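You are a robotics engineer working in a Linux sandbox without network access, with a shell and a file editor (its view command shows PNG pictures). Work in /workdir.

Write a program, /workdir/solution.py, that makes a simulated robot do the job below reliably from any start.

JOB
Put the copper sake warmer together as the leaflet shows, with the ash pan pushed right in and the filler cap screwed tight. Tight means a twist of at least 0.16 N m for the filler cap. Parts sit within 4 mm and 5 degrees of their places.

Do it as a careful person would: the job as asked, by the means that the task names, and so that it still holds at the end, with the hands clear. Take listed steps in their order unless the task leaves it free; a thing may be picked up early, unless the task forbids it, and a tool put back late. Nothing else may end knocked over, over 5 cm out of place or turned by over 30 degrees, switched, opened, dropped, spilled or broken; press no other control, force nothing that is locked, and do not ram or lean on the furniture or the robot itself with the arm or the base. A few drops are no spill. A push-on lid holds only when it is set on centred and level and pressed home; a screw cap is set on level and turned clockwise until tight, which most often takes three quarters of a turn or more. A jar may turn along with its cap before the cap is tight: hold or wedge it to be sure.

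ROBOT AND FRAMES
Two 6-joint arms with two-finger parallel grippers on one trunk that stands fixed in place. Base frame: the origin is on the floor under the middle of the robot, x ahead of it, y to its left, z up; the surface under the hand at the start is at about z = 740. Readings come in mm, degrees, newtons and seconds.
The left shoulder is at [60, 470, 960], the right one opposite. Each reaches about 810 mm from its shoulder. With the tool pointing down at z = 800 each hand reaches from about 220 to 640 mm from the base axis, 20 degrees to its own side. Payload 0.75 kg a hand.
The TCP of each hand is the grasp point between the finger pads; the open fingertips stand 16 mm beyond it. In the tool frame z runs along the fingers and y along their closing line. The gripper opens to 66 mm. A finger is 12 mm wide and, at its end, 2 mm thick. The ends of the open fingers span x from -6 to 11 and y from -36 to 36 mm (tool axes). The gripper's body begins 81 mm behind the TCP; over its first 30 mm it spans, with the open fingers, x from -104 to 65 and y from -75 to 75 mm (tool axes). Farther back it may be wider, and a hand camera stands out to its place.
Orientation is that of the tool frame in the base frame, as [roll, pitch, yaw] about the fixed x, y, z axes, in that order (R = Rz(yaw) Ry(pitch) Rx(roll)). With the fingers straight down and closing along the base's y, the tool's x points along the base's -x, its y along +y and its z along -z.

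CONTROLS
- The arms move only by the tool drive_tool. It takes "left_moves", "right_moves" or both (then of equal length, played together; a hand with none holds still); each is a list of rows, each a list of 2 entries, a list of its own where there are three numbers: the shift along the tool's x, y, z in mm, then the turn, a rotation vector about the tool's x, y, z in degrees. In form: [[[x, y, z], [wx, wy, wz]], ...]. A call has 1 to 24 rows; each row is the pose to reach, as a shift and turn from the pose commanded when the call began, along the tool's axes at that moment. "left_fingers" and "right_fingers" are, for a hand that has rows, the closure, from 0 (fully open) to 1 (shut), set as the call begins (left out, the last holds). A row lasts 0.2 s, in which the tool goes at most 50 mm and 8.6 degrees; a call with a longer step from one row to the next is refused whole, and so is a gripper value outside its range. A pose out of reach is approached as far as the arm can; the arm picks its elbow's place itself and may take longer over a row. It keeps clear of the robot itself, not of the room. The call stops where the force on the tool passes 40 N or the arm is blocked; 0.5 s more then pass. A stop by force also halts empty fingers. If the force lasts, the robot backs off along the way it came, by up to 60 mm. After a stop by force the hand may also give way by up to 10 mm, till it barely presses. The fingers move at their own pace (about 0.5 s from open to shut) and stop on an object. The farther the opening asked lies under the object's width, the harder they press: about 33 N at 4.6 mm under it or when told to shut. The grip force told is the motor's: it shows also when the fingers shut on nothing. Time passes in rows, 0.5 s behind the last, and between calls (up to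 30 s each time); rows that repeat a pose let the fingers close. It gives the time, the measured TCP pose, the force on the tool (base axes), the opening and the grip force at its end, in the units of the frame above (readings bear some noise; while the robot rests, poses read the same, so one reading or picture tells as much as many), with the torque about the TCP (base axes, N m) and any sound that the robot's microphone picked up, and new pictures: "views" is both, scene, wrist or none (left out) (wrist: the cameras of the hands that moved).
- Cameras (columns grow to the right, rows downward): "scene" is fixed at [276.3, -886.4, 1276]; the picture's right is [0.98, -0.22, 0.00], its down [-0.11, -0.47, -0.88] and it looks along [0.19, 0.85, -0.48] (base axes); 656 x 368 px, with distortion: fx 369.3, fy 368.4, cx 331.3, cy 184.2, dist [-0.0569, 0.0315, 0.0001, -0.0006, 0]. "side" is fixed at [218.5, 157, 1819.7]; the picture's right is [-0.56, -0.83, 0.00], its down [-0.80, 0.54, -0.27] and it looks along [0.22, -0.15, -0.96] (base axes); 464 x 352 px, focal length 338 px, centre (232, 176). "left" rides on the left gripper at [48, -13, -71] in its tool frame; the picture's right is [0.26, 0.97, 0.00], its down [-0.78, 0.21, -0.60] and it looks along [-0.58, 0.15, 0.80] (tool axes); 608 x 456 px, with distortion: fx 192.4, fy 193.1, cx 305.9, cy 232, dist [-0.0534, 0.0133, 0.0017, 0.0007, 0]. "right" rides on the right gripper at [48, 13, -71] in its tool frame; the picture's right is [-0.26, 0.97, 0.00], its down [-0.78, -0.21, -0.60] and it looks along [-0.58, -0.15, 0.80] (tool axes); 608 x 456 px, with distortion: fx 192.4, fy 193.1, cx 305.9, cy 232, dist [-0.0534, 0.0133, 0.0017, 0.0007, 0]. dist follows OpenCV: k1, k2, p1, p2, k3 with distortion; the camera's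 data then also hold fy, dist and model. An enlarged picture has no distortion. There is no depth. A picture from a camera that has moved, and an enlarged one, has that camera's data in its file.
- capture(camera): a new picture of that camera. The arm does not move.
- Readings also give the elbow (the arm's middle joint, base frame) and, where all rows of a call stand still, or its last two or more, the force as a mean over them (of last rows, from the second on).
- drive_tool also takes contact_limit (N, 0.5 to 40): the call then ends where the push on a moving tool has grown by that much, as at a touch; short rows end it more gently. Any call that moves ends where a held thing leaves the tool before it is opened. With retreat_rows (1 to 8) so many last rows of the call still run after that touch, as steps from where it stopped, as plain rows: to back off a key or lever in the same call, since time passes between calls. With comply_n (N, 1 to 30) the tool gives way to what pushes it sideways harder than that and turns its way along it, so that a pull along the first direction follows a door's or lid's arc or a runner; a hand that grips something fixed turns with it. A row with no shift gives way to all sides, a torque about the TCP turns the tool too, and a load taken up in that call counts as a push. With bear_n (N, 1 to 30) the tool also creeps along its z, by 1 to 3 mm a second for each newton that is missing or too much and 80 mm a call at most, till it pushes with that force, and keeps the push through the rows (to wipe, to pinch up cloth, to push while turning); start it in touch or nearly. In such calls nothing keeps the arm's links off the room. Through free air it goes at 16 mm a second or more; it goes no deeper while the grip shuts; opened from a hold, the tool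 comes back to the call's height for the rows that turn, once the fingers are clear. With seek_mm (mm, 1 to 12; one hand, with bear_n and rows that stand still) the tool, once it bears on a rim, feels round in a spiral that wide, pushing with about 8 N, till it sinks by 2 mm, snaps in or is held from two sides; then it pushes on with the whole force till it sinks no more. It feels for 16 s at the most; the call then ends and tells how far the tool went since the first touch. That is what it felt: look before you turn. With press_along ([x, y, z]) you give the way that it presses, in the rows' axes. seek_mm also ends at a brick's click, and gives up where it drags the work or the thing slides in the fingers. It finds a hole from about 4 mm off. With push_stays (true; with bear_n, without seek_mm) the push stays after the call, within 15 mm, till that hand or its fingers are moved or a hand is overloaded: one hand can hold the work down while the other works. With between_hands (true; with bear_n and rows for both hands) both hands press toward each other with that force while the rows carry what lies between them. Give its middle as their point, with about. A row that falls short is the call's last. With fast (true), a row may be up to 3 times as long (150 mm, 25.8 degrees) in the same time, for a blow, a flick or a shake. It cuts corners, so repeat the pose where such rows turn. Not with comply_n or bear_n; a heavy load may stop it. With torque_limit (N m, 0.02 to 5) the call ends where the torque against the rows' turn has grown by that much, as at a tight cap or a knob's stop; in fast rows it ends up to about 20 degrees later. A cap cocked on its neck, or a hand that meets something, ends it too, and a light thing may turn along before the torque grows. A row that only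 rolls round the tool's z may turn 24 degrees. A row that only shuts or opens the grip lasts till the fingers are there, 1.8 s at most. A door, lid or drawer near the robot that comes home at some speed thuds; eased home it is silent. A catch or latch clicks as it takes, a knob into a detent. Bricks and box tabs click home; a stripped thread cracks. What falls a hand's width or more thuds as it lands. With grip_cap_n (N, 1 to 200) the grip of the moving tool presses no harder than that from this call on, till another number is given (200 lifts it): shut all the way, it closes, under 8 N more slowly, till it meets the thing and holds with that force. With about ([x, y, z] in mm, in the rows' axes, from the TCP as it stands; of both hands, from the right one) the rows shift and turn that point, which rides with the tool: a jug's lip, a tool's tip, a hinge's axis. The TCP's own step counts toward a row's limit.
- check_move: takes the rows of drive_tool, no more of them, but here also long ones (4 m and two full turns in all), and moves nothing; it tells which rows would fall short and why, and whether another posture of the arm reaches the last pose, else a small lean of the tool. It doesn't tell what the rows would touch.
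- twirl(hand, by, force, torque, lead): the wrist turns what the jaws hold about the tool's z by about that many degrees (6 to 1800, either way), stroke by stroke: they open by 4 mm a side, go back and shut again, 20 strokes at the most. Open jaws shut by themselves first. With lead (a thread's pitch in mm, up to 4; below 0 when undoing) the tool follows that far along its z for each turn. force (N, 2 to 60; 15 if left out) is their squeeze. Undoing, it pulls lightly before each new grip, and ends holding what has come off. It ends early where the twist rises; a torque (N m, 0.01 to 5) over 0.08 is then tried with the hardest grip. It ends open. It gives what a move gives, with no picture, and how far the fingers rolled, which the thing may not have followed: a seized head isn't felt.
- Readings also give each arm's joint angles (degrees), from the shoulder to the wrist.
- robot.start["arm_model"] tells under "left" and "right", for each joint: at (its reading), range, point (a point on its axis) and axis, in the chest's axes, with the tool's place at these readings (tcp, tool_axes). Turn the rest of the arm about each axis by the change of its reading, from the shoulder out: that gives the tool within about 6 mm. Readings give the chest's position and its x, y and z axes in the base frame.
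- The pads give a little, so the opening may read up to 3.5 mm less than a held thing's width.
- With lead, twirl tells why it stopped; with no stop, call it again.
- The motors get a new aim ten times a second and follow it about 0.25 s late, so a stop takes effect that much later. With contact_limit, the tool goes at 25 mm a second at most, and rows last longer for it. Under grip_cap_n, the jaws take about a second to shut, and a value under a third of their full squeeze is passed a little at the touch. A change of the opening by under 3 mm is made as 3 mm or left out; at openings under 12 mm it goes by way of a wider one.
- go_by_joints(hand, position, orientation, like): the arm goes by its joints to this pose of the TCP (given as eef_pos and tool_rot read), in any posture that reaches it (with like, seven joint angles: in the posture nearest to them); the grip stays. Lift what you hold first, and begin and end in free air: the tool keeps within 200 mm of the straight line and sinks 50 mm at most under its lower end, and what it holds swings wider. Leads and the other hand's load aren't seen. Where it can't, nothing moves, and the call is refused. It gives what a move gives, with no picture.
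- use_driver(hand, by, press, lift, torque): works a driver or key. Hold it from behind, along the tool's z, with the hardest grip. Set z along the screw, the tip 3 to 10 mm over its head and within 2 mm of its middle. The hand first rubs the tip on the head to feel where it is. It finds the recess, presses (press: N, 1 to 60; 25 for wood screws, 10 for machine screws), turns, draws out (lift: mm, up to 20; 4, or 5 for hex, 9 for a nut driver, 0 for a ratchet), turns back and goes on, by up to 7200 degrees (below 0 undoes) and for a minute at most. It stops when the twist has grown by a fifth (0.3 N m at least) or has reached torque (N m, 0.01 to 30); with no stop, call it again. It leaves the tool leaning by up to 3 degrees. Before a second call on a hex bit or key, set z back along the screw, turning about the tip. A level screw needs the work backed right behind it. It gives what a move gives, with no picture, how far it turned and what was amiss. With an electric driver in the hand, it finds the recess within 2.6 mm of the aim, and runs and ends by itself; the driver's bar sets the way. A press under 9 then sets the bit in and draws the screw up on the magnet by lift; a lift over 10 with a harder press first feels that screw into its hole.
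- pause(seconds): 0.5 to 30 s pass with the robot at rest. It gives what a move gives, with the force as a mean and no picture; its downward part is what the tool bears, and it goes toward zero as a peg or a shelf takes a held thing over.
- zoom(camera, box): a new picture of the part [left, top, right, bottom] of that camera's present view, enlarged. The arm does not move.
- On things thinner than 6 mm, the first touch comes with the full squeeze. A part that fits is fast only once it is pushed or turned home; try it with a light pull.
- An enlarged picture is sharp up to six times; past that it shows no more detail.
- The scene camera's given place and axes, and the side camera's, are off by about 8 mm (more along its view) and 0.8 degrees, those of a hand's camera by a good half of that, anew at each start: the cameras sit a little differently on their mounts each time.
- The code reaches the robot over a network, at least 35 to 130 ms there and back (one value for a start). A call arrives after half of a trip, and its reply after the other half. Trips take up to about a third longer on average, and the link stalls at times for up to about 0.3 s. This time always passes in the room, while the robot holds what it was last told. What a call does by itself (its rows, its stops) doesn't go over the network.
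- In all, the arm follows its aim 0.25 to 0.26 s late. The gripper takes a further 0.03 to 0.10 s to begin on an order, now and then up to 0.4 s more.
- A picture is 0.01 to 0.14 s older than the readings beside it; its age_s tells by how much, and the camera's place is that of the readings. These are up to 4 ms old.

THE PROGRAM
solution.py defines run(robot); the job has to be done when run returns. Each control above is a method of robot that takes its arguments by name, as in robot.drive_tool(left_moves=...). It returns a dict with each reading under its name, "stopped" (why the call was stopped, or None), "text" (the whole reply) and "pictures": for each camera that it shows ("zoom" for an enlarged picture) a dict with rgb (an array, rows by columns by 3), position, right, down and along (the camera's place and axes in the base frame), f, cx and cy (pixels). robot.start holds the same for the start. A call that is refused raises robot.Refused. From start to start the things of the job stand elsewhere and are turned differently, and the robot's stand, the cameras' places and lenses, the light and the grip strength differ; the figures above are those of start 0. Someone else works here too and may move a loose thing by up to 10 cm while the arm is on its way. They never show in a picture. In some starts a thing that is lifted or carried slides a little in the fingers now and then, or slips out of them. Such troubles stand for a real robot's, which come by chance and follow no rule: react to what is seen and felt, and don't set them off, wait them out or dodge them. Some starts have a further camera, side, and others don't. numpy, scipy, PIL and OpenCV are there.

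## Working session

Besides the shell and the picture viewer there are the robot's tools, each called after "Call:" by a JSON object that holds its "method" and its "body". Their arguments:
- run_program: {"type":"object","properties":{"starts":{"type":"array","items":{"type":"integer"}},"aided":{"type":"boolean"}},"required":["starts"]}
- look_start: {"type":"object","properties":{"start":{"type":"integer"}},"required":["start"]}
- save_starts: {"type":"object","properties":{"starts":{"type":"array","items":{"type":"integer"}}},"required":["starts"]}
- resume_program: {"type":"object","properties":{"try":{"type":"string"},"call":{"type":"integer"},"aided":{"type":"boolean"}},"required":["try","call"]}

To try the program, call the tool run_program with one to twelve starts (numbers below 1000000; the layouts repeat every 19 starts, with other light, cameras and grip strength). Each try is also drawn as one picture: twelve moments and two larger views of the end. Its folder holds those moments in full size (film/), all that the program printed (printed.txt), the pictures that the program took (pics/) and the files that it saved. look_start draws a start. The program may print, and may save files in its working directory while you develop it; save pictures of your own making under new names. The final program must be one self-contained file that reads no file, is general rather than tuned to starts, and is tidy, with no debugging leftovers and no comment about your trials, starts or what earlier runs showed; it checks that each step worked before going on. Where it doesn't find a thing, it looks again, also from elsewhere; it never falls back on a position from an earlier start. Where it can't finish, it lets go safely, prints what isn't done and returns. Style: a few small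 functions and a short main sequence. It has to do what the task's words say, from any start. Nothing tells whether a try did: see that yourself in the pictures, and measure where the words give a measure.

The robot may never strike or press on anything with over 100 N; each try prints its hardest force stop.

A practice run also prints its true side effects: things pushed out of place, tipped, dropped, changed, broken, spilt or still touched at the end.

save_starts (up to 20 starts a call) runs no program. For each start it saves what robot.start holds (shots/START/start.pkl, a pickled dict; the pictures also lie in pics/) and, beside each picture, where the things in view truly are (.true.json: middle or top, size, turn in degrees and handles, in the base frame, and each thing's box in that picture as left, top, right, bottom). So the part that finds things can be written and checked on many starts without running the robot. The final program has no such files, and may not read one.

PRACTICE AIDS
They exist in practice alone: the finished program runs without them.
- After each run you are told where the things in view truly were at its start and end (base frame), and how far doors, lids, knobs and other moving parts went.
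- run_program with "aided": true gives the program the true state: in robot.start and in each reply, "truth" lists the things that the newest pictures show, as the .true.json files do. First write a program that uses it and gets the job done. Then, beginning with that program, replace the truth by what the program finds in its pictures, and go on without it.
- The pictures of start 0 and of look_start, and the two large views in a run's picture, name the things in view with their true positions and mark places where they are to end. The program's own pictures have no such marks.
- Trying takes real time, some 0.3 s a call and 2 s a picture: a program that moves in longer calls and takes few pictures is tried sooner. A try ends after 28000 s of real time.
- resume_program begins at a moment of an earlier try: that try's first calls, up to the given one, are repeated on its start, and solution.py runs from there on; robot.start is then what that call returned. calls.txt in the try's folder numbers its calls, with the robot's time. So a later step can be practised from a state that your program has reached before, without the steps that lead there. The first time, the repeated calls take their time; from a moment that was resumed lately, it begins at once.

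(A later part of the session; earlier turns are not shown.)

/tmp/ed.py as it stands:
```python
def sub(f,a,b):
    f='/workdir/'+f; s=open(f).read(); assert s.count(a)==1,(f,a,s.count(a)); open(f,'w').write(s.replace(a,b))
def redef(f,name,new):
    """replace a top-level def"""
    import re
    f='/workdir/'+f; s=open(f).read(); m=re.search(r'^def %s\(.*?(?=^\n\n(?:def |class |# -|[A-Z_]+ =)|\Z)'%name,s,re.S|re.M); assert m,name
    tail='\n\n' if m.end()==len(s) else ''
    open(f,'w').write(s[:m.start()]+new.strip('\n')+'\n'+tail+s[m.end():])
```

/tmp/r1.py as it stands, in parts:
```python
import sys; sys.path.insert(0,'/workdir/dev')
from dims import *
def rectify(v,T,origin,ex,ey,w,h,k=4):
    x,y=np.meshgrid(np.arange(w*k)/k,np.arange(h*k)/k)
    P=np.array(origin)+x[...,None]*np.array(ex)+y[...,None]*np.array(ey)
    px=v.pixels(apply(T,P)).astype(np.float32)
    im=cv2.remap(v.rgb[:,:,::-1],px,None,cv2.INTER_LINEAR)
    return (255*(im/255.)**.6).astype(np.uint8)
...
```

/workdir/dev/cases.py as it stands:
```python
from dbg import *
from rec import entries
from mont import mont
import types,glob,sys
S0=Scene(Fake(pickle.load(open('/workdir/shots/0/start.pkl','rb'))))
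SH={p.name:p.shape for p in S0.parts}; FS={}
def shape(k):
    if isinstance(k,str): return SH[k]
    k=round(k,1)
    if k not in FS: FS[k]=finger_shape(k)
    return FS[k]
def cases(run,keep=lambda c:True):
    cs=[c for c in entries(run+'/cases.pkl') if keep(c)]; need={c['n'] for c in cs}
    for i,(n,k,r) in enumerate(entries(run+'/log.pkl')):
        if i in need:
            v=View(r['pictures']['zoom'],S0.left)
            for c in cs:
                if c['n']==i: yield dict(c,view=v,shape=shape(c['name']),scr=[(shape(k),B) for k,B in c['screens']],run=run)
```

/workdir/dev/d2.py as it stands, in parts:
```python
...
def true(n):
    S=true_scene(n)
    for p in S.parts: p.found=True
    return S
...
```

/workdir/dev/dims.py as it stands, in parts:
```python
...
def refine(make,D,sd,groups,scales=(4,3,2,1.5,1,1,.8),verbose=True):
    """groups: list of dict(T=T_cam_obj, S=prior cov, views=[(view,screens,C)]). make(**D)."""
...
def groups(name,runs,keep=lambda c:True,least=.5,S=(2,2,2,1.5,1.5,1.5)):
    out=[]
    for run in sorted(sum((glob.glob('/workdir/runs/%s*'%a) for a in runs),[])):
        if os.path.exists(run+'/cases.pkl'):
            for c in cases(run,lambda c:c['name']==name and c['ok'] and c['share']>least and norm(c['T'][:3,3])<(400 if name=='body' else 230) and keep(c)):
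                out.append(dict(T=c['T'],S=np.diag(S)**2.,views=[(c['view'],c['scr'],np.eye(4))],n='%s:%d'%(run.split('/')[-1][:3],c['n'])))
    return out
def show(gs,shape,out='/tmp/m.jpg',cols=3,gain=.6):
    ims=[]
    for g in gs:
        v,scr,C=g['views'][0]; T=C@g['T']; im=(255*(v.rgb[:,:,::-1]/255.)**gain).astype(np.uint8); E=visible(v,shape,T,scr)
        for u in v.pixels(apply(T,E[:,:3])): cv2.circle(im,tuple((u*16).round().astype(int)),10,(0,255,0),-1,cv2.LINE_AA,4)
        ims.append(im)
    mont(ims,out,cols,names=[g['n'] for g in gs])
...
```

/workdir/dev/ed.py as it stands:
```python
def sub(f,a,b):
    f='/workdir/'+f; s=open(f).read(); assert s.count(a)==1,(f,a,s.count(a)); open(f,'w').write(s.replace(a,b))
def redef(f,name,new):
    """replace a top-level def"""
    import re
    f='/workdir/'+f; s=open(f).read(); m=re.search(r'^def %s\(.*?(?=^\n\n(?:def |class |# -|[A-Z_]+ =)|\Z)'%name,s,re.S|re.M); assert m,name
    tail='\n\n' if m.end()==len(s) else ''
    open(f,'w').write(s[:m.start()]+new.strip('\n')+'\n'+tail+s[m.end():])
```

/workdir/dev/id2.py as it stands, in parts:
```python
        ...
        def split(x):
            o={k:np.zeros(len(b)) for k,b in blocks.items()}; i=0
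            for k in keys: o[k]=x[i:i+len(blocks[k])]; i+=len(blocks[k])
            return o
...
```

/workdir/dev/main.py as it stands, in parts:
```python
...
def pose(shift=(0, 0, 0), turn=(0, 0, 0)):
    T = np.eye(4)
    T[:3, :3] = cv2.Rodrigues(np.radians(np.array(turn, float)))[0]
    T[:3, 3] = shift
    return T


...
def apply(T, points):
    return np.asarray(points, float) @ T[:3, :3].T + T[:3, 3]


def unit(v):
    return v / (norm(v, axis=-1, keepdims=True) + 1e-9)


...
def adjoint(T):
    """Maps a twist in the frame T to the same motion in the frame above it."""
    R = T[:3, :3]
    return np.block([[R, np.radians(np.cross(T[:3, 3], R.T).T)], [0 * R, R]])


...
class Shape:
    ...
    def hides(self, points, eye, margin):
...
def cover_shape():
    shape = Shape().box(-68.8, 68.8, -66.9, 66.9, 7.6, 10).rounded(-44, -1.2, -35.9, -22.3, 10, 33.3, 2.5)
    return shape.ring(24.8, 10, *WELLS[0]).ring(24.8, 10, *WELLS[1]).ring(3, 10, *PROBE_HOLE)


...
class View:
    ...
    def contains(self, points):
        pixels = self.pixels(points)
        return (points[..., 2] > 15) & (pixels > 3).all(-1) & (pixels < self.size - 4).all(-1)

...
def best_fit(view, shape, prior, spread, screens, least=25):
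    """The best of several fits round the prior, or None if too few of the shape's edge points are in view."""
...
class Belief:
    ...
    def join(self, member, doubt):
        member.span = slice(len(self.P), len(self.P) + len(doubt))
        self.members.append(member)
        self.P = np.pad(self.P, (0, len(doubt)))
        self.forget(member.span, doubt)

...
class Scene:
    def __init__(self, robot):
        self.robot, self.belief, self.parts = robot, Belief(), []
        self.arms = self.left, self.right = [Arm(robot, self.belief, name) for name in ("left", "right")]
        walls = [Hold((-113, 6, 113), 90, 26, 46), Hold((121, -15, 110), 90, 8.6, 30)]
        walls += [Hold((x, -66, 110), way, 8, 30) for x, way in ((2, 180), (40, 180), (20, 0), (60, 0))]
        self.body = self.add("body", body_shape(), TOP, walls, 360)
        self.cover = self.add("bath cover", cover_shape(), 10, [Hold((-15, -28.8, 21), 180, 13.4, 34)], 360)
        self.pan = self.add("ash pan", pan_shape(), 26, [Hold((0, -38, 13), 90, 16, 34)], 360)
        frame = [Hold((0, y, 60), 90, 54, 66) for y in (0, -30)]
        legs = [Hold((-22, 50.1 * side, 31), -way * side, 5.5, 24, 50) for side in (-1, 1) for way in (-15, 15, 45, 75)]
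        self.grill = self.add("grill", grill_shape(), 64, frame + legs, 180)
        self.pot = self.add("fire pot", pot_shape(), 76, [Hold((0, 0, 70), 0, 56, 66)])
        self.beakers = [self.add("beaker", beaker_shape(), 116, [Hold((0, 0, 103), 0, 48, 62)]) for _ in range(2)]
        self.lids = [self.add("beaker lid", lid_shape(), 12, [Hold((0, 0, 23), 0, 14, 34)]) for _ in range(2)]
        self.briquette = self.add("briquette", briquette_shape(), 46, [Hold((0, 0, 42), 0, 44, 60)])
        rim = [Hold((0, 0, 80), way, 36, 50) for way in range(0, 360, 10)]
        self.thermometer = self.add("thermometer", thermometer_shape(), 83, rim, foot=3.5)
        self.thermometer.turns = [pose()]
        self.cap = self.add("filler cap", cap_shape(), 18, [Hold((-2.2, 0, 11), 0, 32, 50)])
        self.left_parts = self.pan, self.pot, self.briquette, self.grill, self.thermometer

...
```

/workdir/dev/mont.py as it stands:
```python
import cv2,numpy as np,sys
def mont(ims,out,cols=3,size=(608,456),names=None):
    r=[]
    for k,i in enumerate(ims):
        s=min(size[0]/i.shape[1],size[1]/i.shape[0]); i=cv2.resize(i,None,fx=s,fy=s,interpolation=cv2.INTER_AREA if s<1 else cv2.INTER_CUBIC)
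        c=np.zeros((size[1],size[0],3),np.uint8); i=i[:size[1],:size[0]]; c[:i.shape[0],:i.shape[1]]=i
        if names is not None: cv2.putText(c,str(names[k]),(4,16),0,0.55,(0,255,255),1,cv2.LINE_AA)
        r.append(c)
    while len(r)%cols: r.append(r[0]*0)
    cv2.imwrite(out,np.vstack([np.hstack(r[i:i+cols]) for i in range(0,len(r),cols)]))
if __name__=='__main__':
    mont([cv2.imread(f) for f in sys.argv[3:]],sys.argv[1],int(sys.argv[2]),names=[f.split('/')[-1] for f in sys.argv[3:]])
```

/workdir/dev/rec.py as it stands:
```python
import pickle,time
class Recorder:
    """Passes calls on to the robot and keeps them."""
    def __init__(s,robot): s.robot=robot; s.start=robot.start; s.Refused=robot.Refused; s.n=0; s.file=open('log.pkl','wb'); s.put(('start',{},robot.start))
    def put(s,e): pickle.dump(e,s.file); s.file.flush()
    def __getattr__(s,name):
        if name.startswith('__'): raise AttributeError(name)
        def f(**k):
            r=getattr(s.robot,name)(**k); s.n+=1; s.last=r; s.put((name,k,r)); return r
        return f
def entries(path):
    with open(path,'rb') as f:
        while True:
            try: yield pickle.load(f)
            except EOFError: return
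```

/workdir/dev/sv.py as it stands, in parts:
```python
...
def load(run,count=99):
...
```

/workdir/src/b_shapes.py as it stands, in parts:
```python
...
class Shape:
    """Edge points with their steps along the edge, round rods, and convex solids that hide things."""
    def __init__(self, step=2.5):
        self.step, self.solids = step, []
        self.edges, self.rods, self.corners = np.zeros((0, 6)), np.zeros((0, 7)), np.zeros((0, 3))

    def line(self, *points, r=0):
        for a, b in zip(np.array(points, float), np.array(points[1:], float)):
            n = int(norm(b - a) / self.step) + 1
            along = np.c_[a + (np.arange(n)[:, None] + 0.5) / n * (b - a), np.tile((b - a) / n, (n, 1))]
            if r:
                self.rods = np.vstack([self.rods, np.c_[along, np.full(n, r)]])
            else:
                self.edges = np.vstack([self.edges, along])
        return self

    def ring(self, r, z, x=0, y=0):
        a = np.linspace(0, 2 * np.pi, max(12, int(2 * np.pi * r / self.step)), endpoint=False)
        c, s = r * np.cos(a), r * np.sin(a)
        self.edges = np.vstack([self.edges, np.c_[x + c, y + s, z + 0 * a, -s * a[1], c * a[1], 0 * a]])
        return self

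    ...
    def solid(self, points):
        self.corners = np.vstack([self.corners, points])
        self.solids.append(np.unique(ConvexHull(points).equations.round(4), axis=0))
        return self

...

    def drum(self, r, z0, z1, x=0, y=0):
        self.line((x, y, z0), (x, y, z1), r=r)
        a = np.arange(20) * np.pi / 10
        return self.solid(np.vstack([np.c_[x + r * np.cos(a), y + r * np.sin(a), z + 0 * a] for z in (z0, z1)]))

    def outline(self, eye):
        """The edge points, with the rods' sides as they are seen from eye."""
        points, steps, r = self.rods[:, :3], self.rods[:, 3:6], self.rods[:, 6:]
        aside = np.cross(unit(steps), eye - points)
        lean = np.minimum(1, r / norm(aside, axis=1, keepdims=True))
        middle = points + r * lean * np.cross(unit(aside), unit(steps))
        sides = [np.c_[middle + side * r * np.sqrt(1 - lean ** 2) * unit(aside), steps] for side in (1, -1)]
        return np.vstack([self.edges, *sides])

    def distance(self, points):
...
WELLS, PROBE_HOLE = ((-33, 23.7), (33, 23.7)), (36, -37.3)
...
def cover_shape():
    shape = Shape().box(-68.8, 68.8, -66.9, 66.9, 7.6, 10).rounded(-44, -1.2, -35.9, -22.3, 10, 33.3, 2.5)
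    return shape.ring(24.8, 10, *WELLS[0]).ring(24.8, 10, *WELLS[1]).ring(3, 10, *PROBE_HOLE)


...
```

View /tmp/m.jpg

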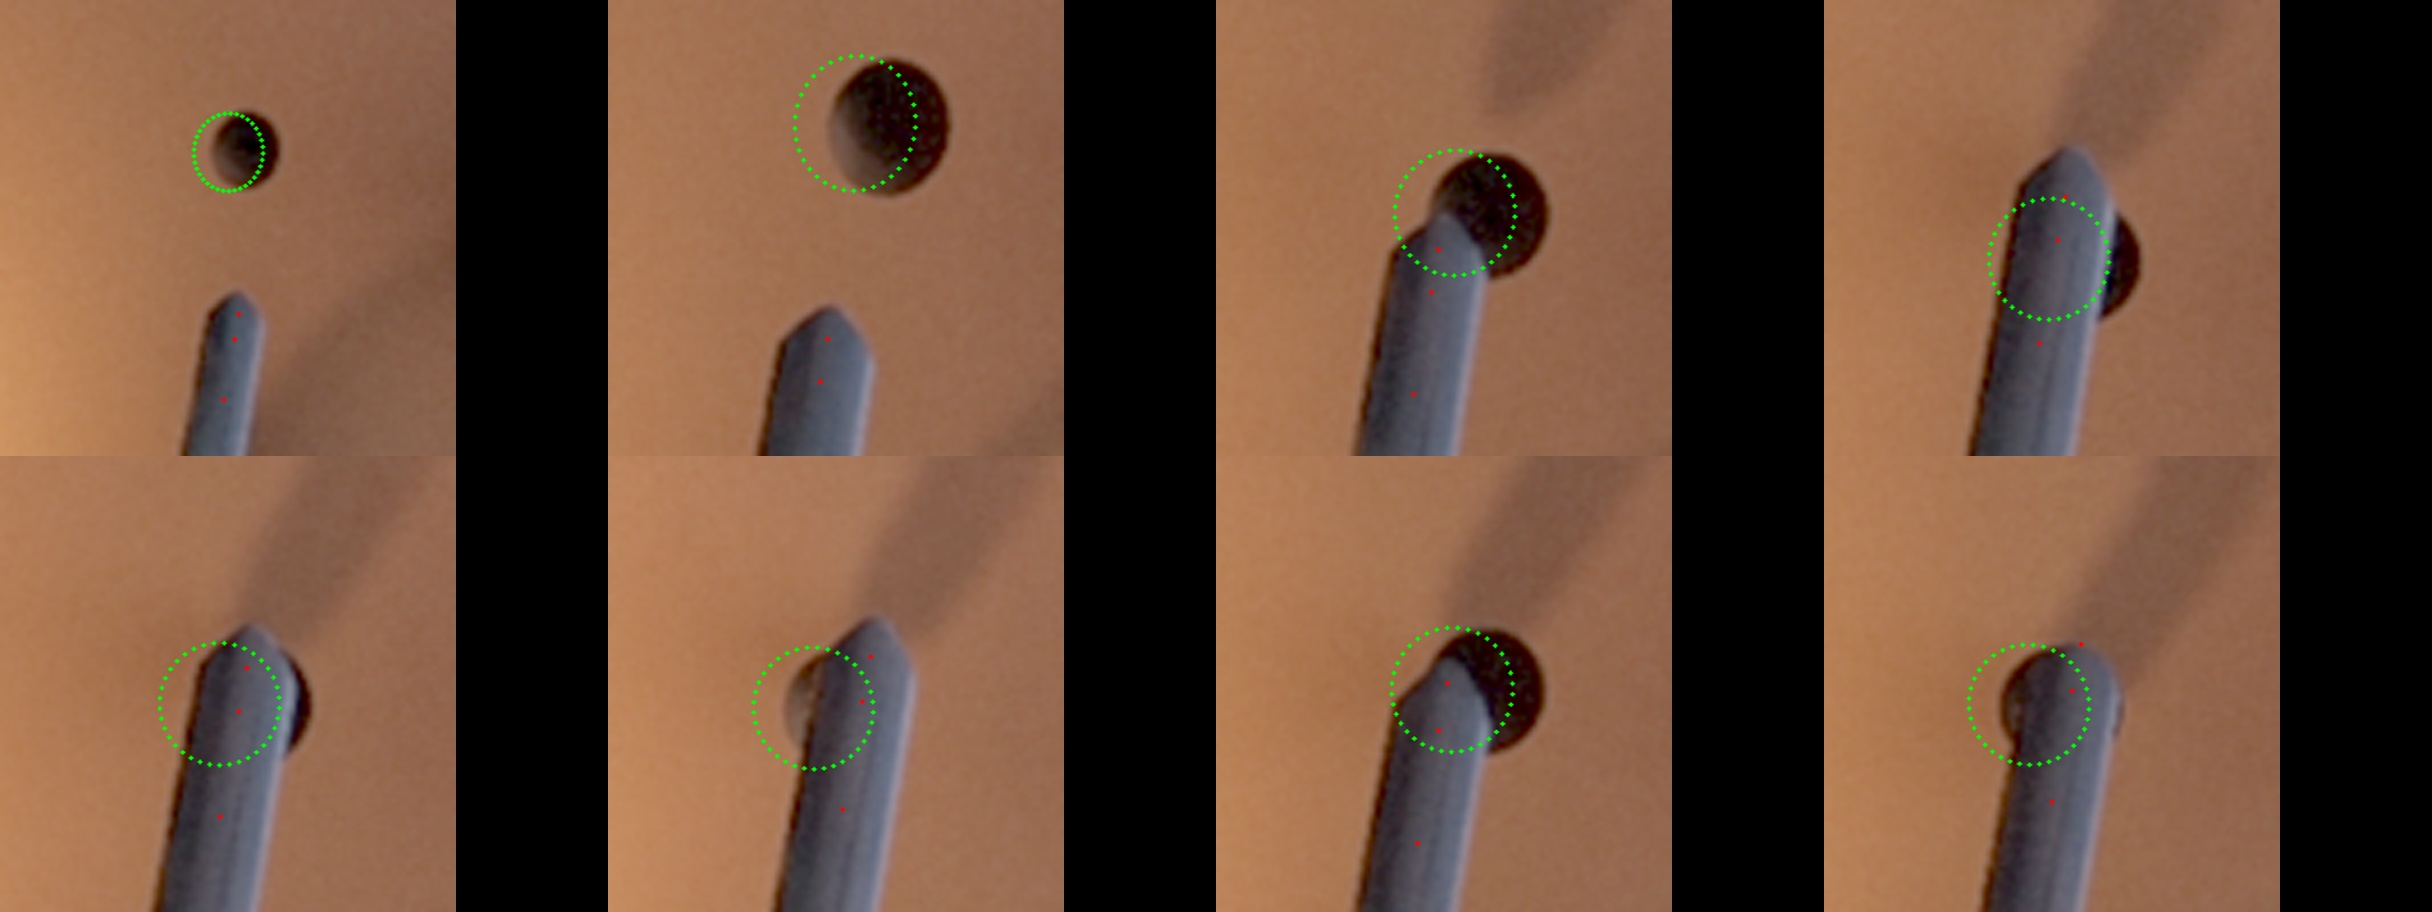

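```bash
cd /workdir; cat /tmp/r1.py | head -20; python - <<'EOF'
import json,glob
f=glob.glob('/workdir/shots/0/**/*side*.true.json',recursive=True)[0]
d=json.load(open(f))
for t in (d if isinstance(d,list) else d.get('things',d.values())): print({k:v for k,v in t.items() if k not in('box',)} if isinstance(t,dict) else t)
EOF
cat > /tmp/q2.py <<'EOF'
import sys; sys.path.insert(0,'/workdir/dev'); sys.path.insert(0,'/tmp')
from dims import *
from r1 import rectify
gs=groups('bath cover',['030','031','032','033'],least=.5,S=(3,3,3,1.5,1.5,1.5)); print(len(gs),[g['n'] for g in gs])
ims=[];names=[]
sh=cover_shape()
for g in gs:
    v,scr,_=g['views'][0]
    r=best_fit(v,sh,g['T'],g['S'],scr); T=r[0]
    P=apply(T,[(*PROBE_HOLE,10)])
    if not v.contains(P)[0] or any(s.hides(apply(b,P),b[:3,3],0)[0] for s,b in scr): continue
    if g['n'][:3] in('032','033') and len([n for n in names if n[:3]==g['n'][:3]])>2: continue
    im=rectify(v,T,(28,-29.3,10),(1,0,0),(0,-1,0),16,16,16); cv2.circle(im,(128,128),48,(0,255,0),1); ims.append(im); names.append(g['n']+' %.2f'%r[1])
    cv2.putText(im,names[-1],(2,14),0,.5,(0,255,255))
ims=ims[:18]; ims+=[0*ims[0]]*(-len(ims)%6)
cv2.imwrite('/tmp/m.jpg',np.vstack([np.hstack(ims[i:i+6]) for i in range(0,len(ims),6)]))
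EOF
python /tmp/q2.py
```

```text
import sys; sys.path.insert(0,'/workdir/dev')
from dims import *
def rectify(v,T,origin,ex,ey,w,h,k=4):
    x,y=np.meshgrid(np.arange(w*k)/k,np.arange(h*k)/k)
    P=np.array(origin)+x[...,None]*np.array(ex)+y[...,None]*np.array(ey)
    px=v.pixels(apply(T,P)).astype(np.float32)
    im=cv2.remap(v.rgb[:,:,::-1],px,None,cv2.INTER_LINEAR)
    return (255*(im/255.)**.6).astype(np.uint8)
if __name__=='__main__':
  gs=groups('body',['026','018'],least=.55)
  print([(g['n'],round(norm(g['T'][:3,3]))) for g in gs])
  ims=[]
  for g in gs:
    if g['n'] in sys.argv[1:]:
        im=rectify(g['views'][0][0],g['T'],(-140,-70,140),(1,0,0),(0,0,-1),280,150)
        for x in range(-140,140,20): cv2.line(im,((x+140)*4,0),((x+140)*4,10),(0,255,0)); cv2.putText(im,str(x),((x+140)*4,22),0,.4,(0,255,0))
        for z in range(0,140,10): cv2.line(im,(0,(140-z)*4),(10,(140-z)*4),(0,255,0)); cv2.putText(im,str(z),(12,(140-z)*4),0,.4,(0,255,0))
        ims.append(im)
  if ims: cv2.imwrite('/tmp/m.jpg',np.vstack(ims))
{'name': 'copper warmer body', 'centre': [568.0, -74.0, 809.0], 'size': [305.0, 140.0, 138.0], 'yaw': -84.0, 'tilt': 0, 'foot_top_z': [740.0, 878.0]}
{'name': 'ash pan', 'centre': [412.0, 155.0, 755.0], 'size': [80.0, 147.0, 31.0], 'yaw': -95.0, 'tilt': 0, 'foot_top_z': [740.0, 771.0]}
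{'name': 'iron fire pot', 'centre': [546.0, 289.0, 778.0], 'size': [56.0, 56.0, 76.0], 'yaw': -104.0, 'tilt': 0, 'foot_top_z': [740.0, 816.0]}
{'name': 'charcoal briquette', 'centre': [412.0, 253.0, 763.0], 'size': [44.0, 44.0, 46.0], 'yaw': -69.0, 'tilt': 0, 'foot_top_z': [740.0, 786.0]}
{'name': 'snack grill', 'centre': [594.0, 175.0, 772.0], 'size': [54.0, 112.0, 64.0], 'yaw': 5.0, 'tilt': 0, 'foot_top_z': [740.0, 804.0]}
{'name': 'bath cover', 'centre': [380.0, -369.0, 757.0], 'size': [138.0, 134.0, 34.0], 'yaw': -106.0, 'tilt': 0, 'foot_top_z': [740.0, 774.0]}
{'name': 'tin beaker', 'centre': [607.0, -323.0, 798.0], 'size': [48.0, 48.0, 116.0], 'yaw': -64.0, 'tilt': 0, 'foot_top_z': [740.0, 856.0]}
{'name': 'beaker lid', 'centre': [387.0, -62.0, 754.0], 'size': [50.0, 50.0, 29.0], 'yaw': -103.0, 'tilt': 0, 'foot_top_z': [740.0, 769.0]}
{'name': 'tin beaker', 'centre': [611.0, -430.0, 798.0], 'size': [48.0, 48.0, 116.0], 'yaw': -95.0, 'tilt': 0, 'foot_top_z': [740.0, 856.0]}
{'name': 'beaker lid', 'centre': [411.0, -153.0, 754.0], 'size': [50.0, 50.0, 29.0], 'yaw': -59.0, 'tilt': 0, 'foot_top_z': [740.0, 769.0]}
{'name': 'sake thermometer', 'centre': [629.0, 354.0, 786.0], 'size': [36.0, 36.0, 84.0], 'yaw': -90.0, 'tilt': 2, 'foot_top_z': [743.0, 829.0]}
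{'name': 'filler cap', 'centre': [433.0, 33.0, 749.0], 'size': [32.0, 32.0, 19.0], 'yaw': -89.0, 'tilt': 0, 'foot_top_z': [740.0, 759.0]}
58 ['030:39', '030:41', '030:43', '030:49', '030:53', '030:54', '030:56', '030:58', '030:64', '031:18', '031:19', '031:21', '031:23', '031:25', '031:27', '031:29', '031:50', '031:51', '031:53', '031:55', '031:57', '031:59', '032:105', '032:106', '032:108', '032:110', '032:112', '032:114', '032:116', '033:20', '033:21', '033:23', '033:25', '033:27', '033:29', '033:31', '033:33', '033:35', '033:37', '033:39', '033:41', '033:43', '033:45', '033:47', '033:49', '033:51', '033:53', '033:55', '033:57', '033:59', '033:61', '033:63', '033:65', '033:67', '033:69', '033:71', '033:73', '033:75']
```

View /tmp/m.jpg

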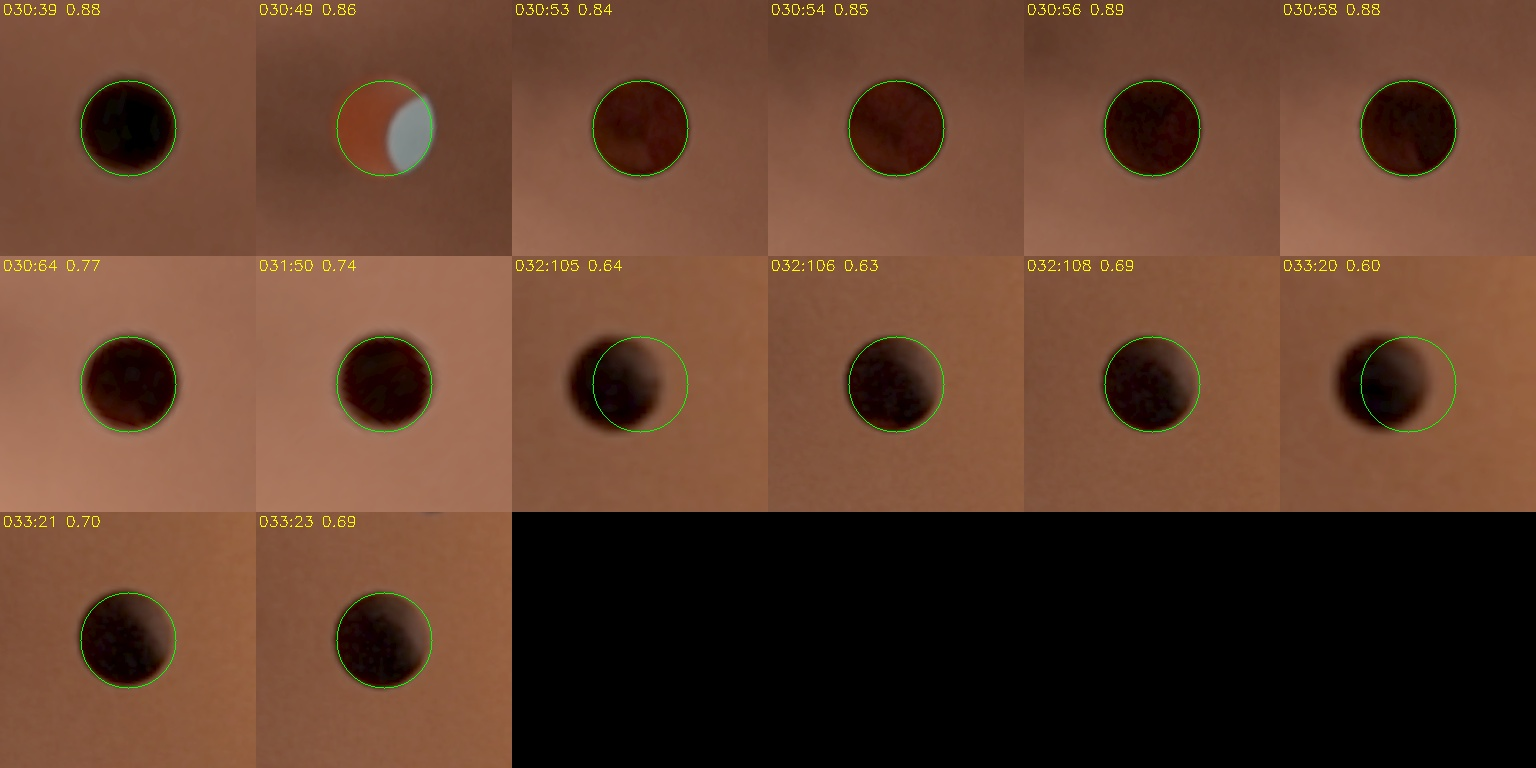

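```bash
cd /workdir/dev; cat > _e.py <<'EOF'
from ed import *
sub('src/b_shapes.py',"np.zeros((0, 7))","np.zeros((0, 8))")
sub('src/b_shapes.py','''    def line(self, *points, r=0):
        for a, b in zip(np.array(points, float), np.array(points[1:], float)):
            n = int(norm(b - a) / self.step) + 1
            along = np.c_[a + (np.arange(n)[:, None] + 0.5) / n * (b - a), np.tile((b - a) / n, (n, 1))]
            if r:
                self.rods = np.vstack([self.rods, np.c_[along, np.full(n, r)]])
''','''    def line(self, *points, r=0, taper=0):
        for a, b in zip(np.array(points, float), np.array(points[1:], float)):
            n = int(norm(b - a) / self.step) + 1
            gone = (np.arange(n)[:, None] + 0.5) / n * (b - a)
            along = np.c_[a + gone, np.tile((b - a) / n, (n, 1))]
            if r:
                self.rods = np.vstack([self.rods, np.c_[along, r + taper * norm(gone, axis=1), np.full(n, taper)]])
''')
sub('src/b_shapes.py','''        points, steps, r = self.rods[:, :3], self.rods[:, 3:6], self.rods[:, 6:]
        aside = np.cross(unit(steps), eye - points)
        lean = np.minimum(1, r / norm(aside, axis=1, keepdims=True))
        middle = points + r * lean * np.cross(unit(aside), unit(steps))
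        sides = [np.c_[middle + side * r * np.sqrt(1 - lean ** 2) * unit(aside), steps] for side in (1, -1)]
        return np.vstack([self.edges, *sides])
''','''        points, steps, r, taper = np.hsplit(self.rods, [3, 6, 7])
        aside, rise = np.cross(unit(steps), eye - points), (unit(steps) * (eye - points)).sum(1, keepdims=True)
        lean = np.clip((r + taper * rise) / norm(aside, axis=1, keepdims=True), -1, 1)
        sides = [lean * np.cross(unit(aside), unit(steps)) + side * np.sqrt(1 - lean ** 2) * unit(aside) for side in (1, -1)]
        flare = taper * norm(steps, axis=1, keepdims=True)
        return np.vstack([self.edges] + [np.c_[points + r * out, steps + flare * out] for out in sides])
''')
sub('src/b_shapes.py','''    def drum(self, r, z0, z1, x=0, y=0):
        self.line((x, y, z0), (x, y, z1), r=r)
        a = np.arange(20) * np.pi / 10
        return self.solid(np.vstack([np.c_[x + r * np.cos(a), y + r * np.sin(a), z + 0 * a] for z in (z0, z1)]))
''','''    def drum(self, r, z0, z1, x=0, y=0, taper=0):
        self.line((x, y, z0), (x, y, z1), r=r, taper=taper)
        a, ends = np.arange(20) * np.pi / 10, ((r, z0), (r + taper * (z1 - z0), z1))
        return self.solid(np.vstack([np.c_[x + r * np.cos(a), y + r * np.sin(a), z + 0 * a] for r, z in ends]))

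    def stress(self, feature):
        """Adds the edges of a small feature so often that it counts beside the long ones."""
        self.edges, self.rods = np.vstack([self.edges] + [feature.edges] * 4), np.vstack([self.rods] + [feature.rods] * 4)
        return self
''')
sub('src/b_shapes.py',".ring(3, 10, *PROBE_HOLE)",".stress(Shape().ring(3, 10, *PROBE_HOLE))")
EOF
python _e.py
cat > /tmp/q3.py <<'EOF'
import sys; sys.path.insert(0,'/workdir/dev'); sys.path.insert(0,'/tmp')
from dims import *
def th(z0,z1,rc,zf,rs,L,r0,zb,Rb):
    s=Shape(2).drum(18,z0,z1).ring(Rb,zb).ring(18,z1).ring(rc,zf).drum(rs,L,z0)
    return s.stress(Shape(2.5).drum(r0,0,L,taper=(rs-r0)/L))
gs=groups('thermometer',['032','033'],least=.5,S=(2,2,2,2.5,2.5,.1)); gs=[g for g in gs if g['n'][:3]=='032' or int(g['n'][4:])<36 or int(g['n'][4:])>70]
print([g['n'] for g in gs])
D=dict(z0=69.7,z1=82.6,rc=16.1,zf=84,rs=2.3,L=6,r0=.4,zb=69.7,Rb=18)
sh=th(**D); out=[]
for g in gs:
    v,scr,_=g['views'][0]; r=best_fit(v,sh,g['T'],g['S']+adjoint(pose(UP*77))@np.diag([0,0,0,6,6,0])@adjoint(pose(UP*77)).T,scr); out.append((r[1],*gap(g['T'],r[0]))); g['T']=r[0]
print(np.array(out).round(2)[::3])
D=refine(th,D,{'*':.7,'zf':.1},gs,scales=(3,2,1.5,1,1,1,1))
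show([gs[i] for i in (1,3,5,-9,-4,-1)],th(**D),cols=3)
EOF
python /tmp/q3.py
```

```text
['032:92', '032:94', '032:100', '032:105', '032:106', '032:108', '032:110', '032:112', '032:114', '032:116', '033:9', '033:11', '033:15', '033:20', '033:21', '033:23', '033:25', '033:27', '033:29', '033:31', '033:33', '033:35', '033:71', '033:73', '033:75', '033:80']
[[ 0.63 -0.55  0.43  0.34  0.26  0.2  -0.  ]
 [ 0.67 -0.29  0.66 -0.01  0.46  0.15 -0.  ]
 [ 0.73 -0.33  0.24 -0.02  0.17  0.19  0.  ]
 [ 0.7  -0.36  0.21 -0.05  0.14  0.24 -0.  ]
 [ 0.73 -0.49 -2.11 -0.03 -1.26  0.3  -0.  ]
 [ 0.72 -0.34 -1.77 -0.51 -1.45  0.3   0.  ]
 [ 0.77 -0.39 -1.69  0.   -1.05  0.25  0.  ]
 [ 0.77 -0.33 -1.35  0.02 -0.82  0.21 -0.  ]
 [ 0.78  0.1   0.29 -0.06  0.12 -0.05  0.  ]]
z0=69.70(0.70) z1=82.91(0.10) rc=15.97(0.03) zf=84.07(0.09) rs=2.46(0.02) L=3.06(0.30) r0=1.22(0.14) zb=69.81(0.11) Rb=17.90(0.04) share 0.8
```

View /tmp/m.jpg

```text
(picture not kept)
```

```bash
cd /workdir; cat > /tmp/q4.py <<'EOF'
import sys; sys.path.insert(0,'/workdir/dev'); sys.path.insert(0,'/tmp')
from dims import *
def th(z0,z1,rc,zf,rs,L,r0,Rb):
    s=Shape(2).drum(18,z0,z1).ring(Rb,z0).ring(18,z1).ring(rc,zf).drum(rs,L,z0)
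    return s.stress(Shape(2.5).drum(r0,0,L,taper=(rs-r0)/L))
gs=groups('thermometer',['033'],least=.5,S=(2,2,2,2.5,2.5,.1)); gs=[g for g in gs if 14<int(g['n'][4:])<78]
cv={g['n']:g for g in groups('bath cover',['033'],least=.5,S=(2,2,2,1,1,1))}
csh=cover_shape()
for g in cv.values():
    v,scr,_=g['views'][0]; r=best_fit(v,csh,g['T'],g['S'],scr); g['d']=gap(g['T'],r[0]); g['T']=r[0]; g['sh']=r[1]
print([(k,round(g['sh'],2),g['d'][:3].round(1).tolist()) for k,g in list(cv.items())[:9]])
A=adjoint(pose(UP*77))
for L,r0 in ((6,.3),(5,.5),(4,.6)):
    D=dict(z0=69.8,z1=82.9,rc=16,zf=84,rs=2.46,L=L,r0=r0,Rb=18)
    sh=th(**D)
    for g in gs:
        v,scr,_=g['views'][0]; r=best_fit(v,sh,g['T'],g['S']+A@np.diag([0,0,0,6,6,0])@A.T,scr); g['T']=r[0]
    D=refine(th,D,{'*':.7,'zf':.05,'L':0,'r0':0},gs,scales=(2,1.5,1,1,1))
    for g in gs:
        if int(g['n'][4:])+507 in (534,536,542,548,564,580,582): print('  ',int(g['n'][4:])+507,(inv(cv[g['n']]['T'])@g['T'])[:3,3].round(1),end='')
    print()
EOF
python /tmp/q4.py
```

```text
[('033:20', np.float64(0.55), [-1.2, 0.3, -0.3]), ('033:21', np.float64(0.76), [-1.2, -1.8, 1.8]), ('033:23', np.float64(0.75), [-1.2, -1.5, 1.7]), ('033:25', np.float64(0.73), [-1.3, -1.5, 1.7]), ('033:27', np.float64(0.73), [0.0, -0.0, 0.1]), ('033:29', np.float64(0.81), [0.0, 0.1, -0.1]), ('033:31', np.float64(0.74), [-1.2, -1.8, 1.7]), ('033:33', np.float64(0.73), [-1.3, -1.7, 1.6]), ('033:35', np.float64(0.71), [-0.0, -0.2, 0.1])]
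z0=69.87(0.06) z1=83.00(0.05) rc=15.84(0.03) zf=84.03(0.05) rs=2.47(0.01) Rb=17.91(0.04) share 0.764
   534 [ 36.3 -37.7  12.6]   536 [ 35.  -39.9   8.4]   542 [ 34.6 -38.    8.4]   548 [ 33.1 -38.9   8.7]   564 [ 33.8 -39.1   8.7]   580 [ 36.3 -36.6   9.7]   582 [ 36.  -33.9   3.3]
z0=69.91(0.06) z1=83.02(0.05) rc=15.84(0.03) zf=84.06(0.05) rs=2.47(0.01) Rb=17.86(0.04) share 0.774
   534 [ 36.1 -38.4  12.7]   536 [ 35.  -40.1   8.4]   542 [ 34.6 -38.2   8.4]   548 [ 33.2 -38.9   8.7]   564 [ 33.9 -39.    8.7]   580 [ 36.4 -36.6   9.7]   582 [ 36.  -33.9   3.3]
z0=69.98(0.06) z1=83.08(0.05) rc=15.82(0.03) zf=84.11(0.05) rs=2.45(0.01) Rb=17.77(0.04) share 0.813
   534 [ 36.1 -38.5  12.7]   536 [ 34.7 -41.2   8.6]   542 [ 34.3 -39.3   8.5]   548 [ 32.9 -40.1   8.8]   564 [ 33.5 -40.7   8.8]   580 [ 36.4 -36.6   9.7]   582 [ 36.  -34.2   3.3]
```

```bash
cd /workdir; python - <<'EOF'
import sys,pickle; sys.path.insert(0,'dev')
import rec
E=list(rec.entries('runs/033_start9/log.pkl'))
for i in range(104,112):
    n,k,r=E[i]
    if n!='zoom': print(i,n,r['clock'],r['right_eef_pos'],r['right_tool_rot'],r['right_joint angles'],r['right_wrist_force'],r['right_wrist_torque'],r['right_width'])
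s=pickle.load(open('shots/0/start.pkl','rb')); print(s['arm_model']['right']['range'])
EOF
cd runs/033_start9; python ../../dev/mont.py /tmp/m.jpg 3 ov/606.jpg ov/612.jpg ov/618.jpg
```

```text
104 drive_tool 812.9 [433.2, -148.1, 900.4] [-178.0, -0.3, -134.0] [41.6, 31.1, 0.0, 75.6, -2.1, 73.5, -3.9] [1.7, 0.9, 3.9] [-0.11, 0.26, -0.04] 30.7
106 drive_tool 814.6 [432.4, -148.3, 891.7] [-178.0, -0.4, -133.9] [41.6, 31.6, 0.0, 76.5, -2.1, 72.2, -3.8] [1.7, 1.8, 12.7] [-0.04, 0.16, -0.02] 30.7
107 twirl 845.5 [431.5, -149.7, 891.8] [179.1, 2.3, 77.6] [41.6, 32.0, 0.0, 75.8, -2.1, 73.6, 144.6] [-4.8, -5.3, -0.2] [0.13, -0.14, 0.05] 31.4
108 drive_tool 846.7 [431.6, -149.7, 891.8] [179.1, 2.3, 77.3] [41.6, 32.0, 0.0, 75.8, -2.1, 73.6, 144.8] [-3.5, -3.4, -0.4] [0.2, -0.18, 0.05] 31.4
109 drive_tool 848.2 [431.3, -149.9, 891.9] [179.2, 2.4, 77.3] [41.6, 32.0, 0.0, 75.7, -2.1, 73.7, 144.8] [-3.0, -1.8, -0.9] [0.16, -0.16, 0.0] 50.2
110 drive_tool 850.0 [431.8, -150.0, 933.9] [179.1, 2.8, 76.9] [41.6, 30.1, 0.0, 70.7, -2.3, 81.0, 145.1] [0.8, 1.1, -6.6] [0.2, -0.11, -0.01] 50.2
[[-175.0, 175.0], [-104.0, 70.0], [0.0, 0.0], [2.0, 178.0], [-175.0, 175.0], [-105.0, 126.0], [-175.0, 175.0]]
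```

View /tmp/m.jpg

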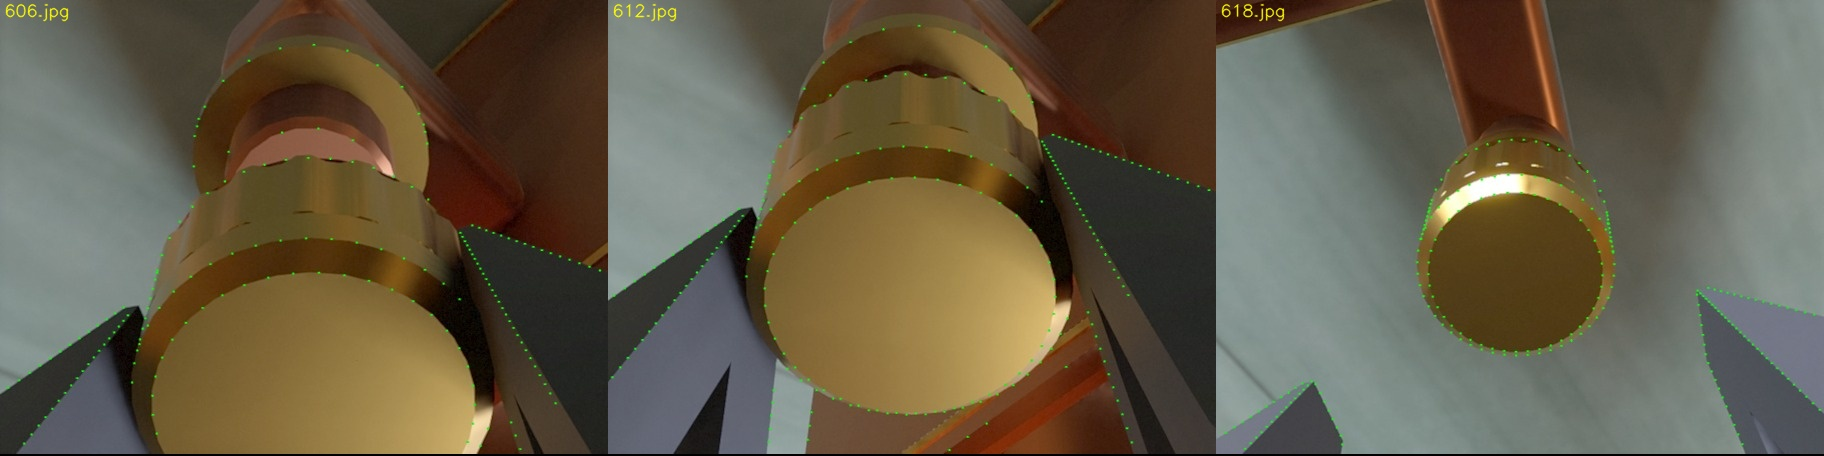

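```bash
cd /workdir; cat > solution.py <<'EOF'
def show(tag,r):
    print(tag,r['clock'],r['right_eef_pos'],r['right_tool_rot'],'j6',r['right_joint angles'][6],r['right_wrist_force'],r['right_wrist_torque'],'w',r['right_width'],r['right_grasp_force'],'|',' '.join(r['text'].split('hardest at 40 N')[-1].split('\n')))
def run(robot):
    for k in range(8):
        r=robot.twirl(hand='right',by=90,force=15,torque=0.24,lead=2); show(k,r)
        if r['stopped']: break
EOF
```

```text
(no output)
```

Call:
{"method": "resume_program", "body": {"try": "033_start9", "call": 613}}

```text
start 9: the program ran to its end; ended at 957 s after 4 calls; force stops 0; side effects: kd body is still touched; kd cap is still touched; picture: runs/034_start9/film.png
truly, at the start (base frame, mm): copper warmer body middle [570.0, -40.0, 809.0], turned -89.0 degrees; ash pan middle [446.0, 184.0, 755.0], turned -87.0 degrees; iron fire pot middle [544.0, 289.0, 778.0], turned -88.0 degrees; charcoal briquette middle [418.0, 310.0, 763.0], turned -64.0 degrees; snack grill middle [643.0, 192.0, 772.0], turned -3.0 degrees; bath cover middle [504.0, -390.0, 757.0], turned -94.0 degrees; tin beaker middle [630.0, -258.0, 798.0], turned -92.0 degrees; beaker lid middle [368.0, -43.0, 754.0], turned -89.0 degrees; tin beaker middle [643.0, -327.0, 798.0], turned -97.0 degrees; beaker lid middle [453.0, -188.0, 754.0], turned -101.0 degrees; sake thermometer middle [629.0, 354.0, 786.0], turned -90.0 degrees; filler cap middle [421.0, 61.0, 749.0], turned -90.0 degrees
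truly, at the end (base frame, mm): copper warmer body middle [471.0, -19.0, 809.0], turned -107.0 degrees; ash pan middle [457.0, 90.0, 768.0], turned -107.0 degrees; iron fire pot middle [500.0, 76.0, 844.0], turned -123.0 degrees; charcoal briquette middle [500.0, 75.0, 875.0], turned -82.0 degrees; snack grill middle [500.0, 77.0, 882.0], turned 73.0 degrees; bath cover middle [464.0, -42.0, 876.0], turned -108.0 degrees; tin beaker middle [496.0, -19.0, 842.0], turned -35.0 degrees; beaker lid middle [477.0, -82.0, 907.0], turned -106.0 degrees; tin beaker middle [477.0, -82.0, 842.0], turned -69.0 degrees; beaker lid middle [496.0, -19.0, 907.0], turned -118.0 degrees; sake thermometer middle [418.0, -65.0, 841.0], turned -112.0 degrees; filler cap middle [430.0, -150.0, 879.0], turned -8.0 degrees; sake warmer leaflet middle [839.0, 7.0, 873.0], turned -79.0 degrees
0 821.5 [430.2, -151.0, 884.2] [-179.2, 2.2, 136.3] j6 86.1 [1.5, 1.1, 4.1] [-0.13, 0.18, 0.01] w 48.0 0.0 |  fingers rolled: 90.0 strokes: 2
1 874.9 [432.1, -150.7, 878.9] [-179.0, 2.9, 109.9] j6 112.4 [-1.3, -1.5, 1.2] [-0.1, 0.08, 0.01] w 65.6 0.2 |  fingers rolled: 90.0 strokes: 3
2 941.3 [432.9, -150.1, 866.7] [178.5, 2.5, 47.9] j6 174.0 [0.1, 0.4, 1.8] [-0.01, 0.09, -0.02] w 65.9 0.0 |  fingers rolled: 50.0 strokes: 4
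3 957.5 [431.1, -149.7, 864.8] [-178.3, 2.4, 108.0] j6 113.9 [-0.8, -1.7, 0.0] [0.1, -0.22, 0.04] w 27.8 14.9 |  fingers rolled: 0.0 strokes: 0 stopped: the grip shut on nothing
```

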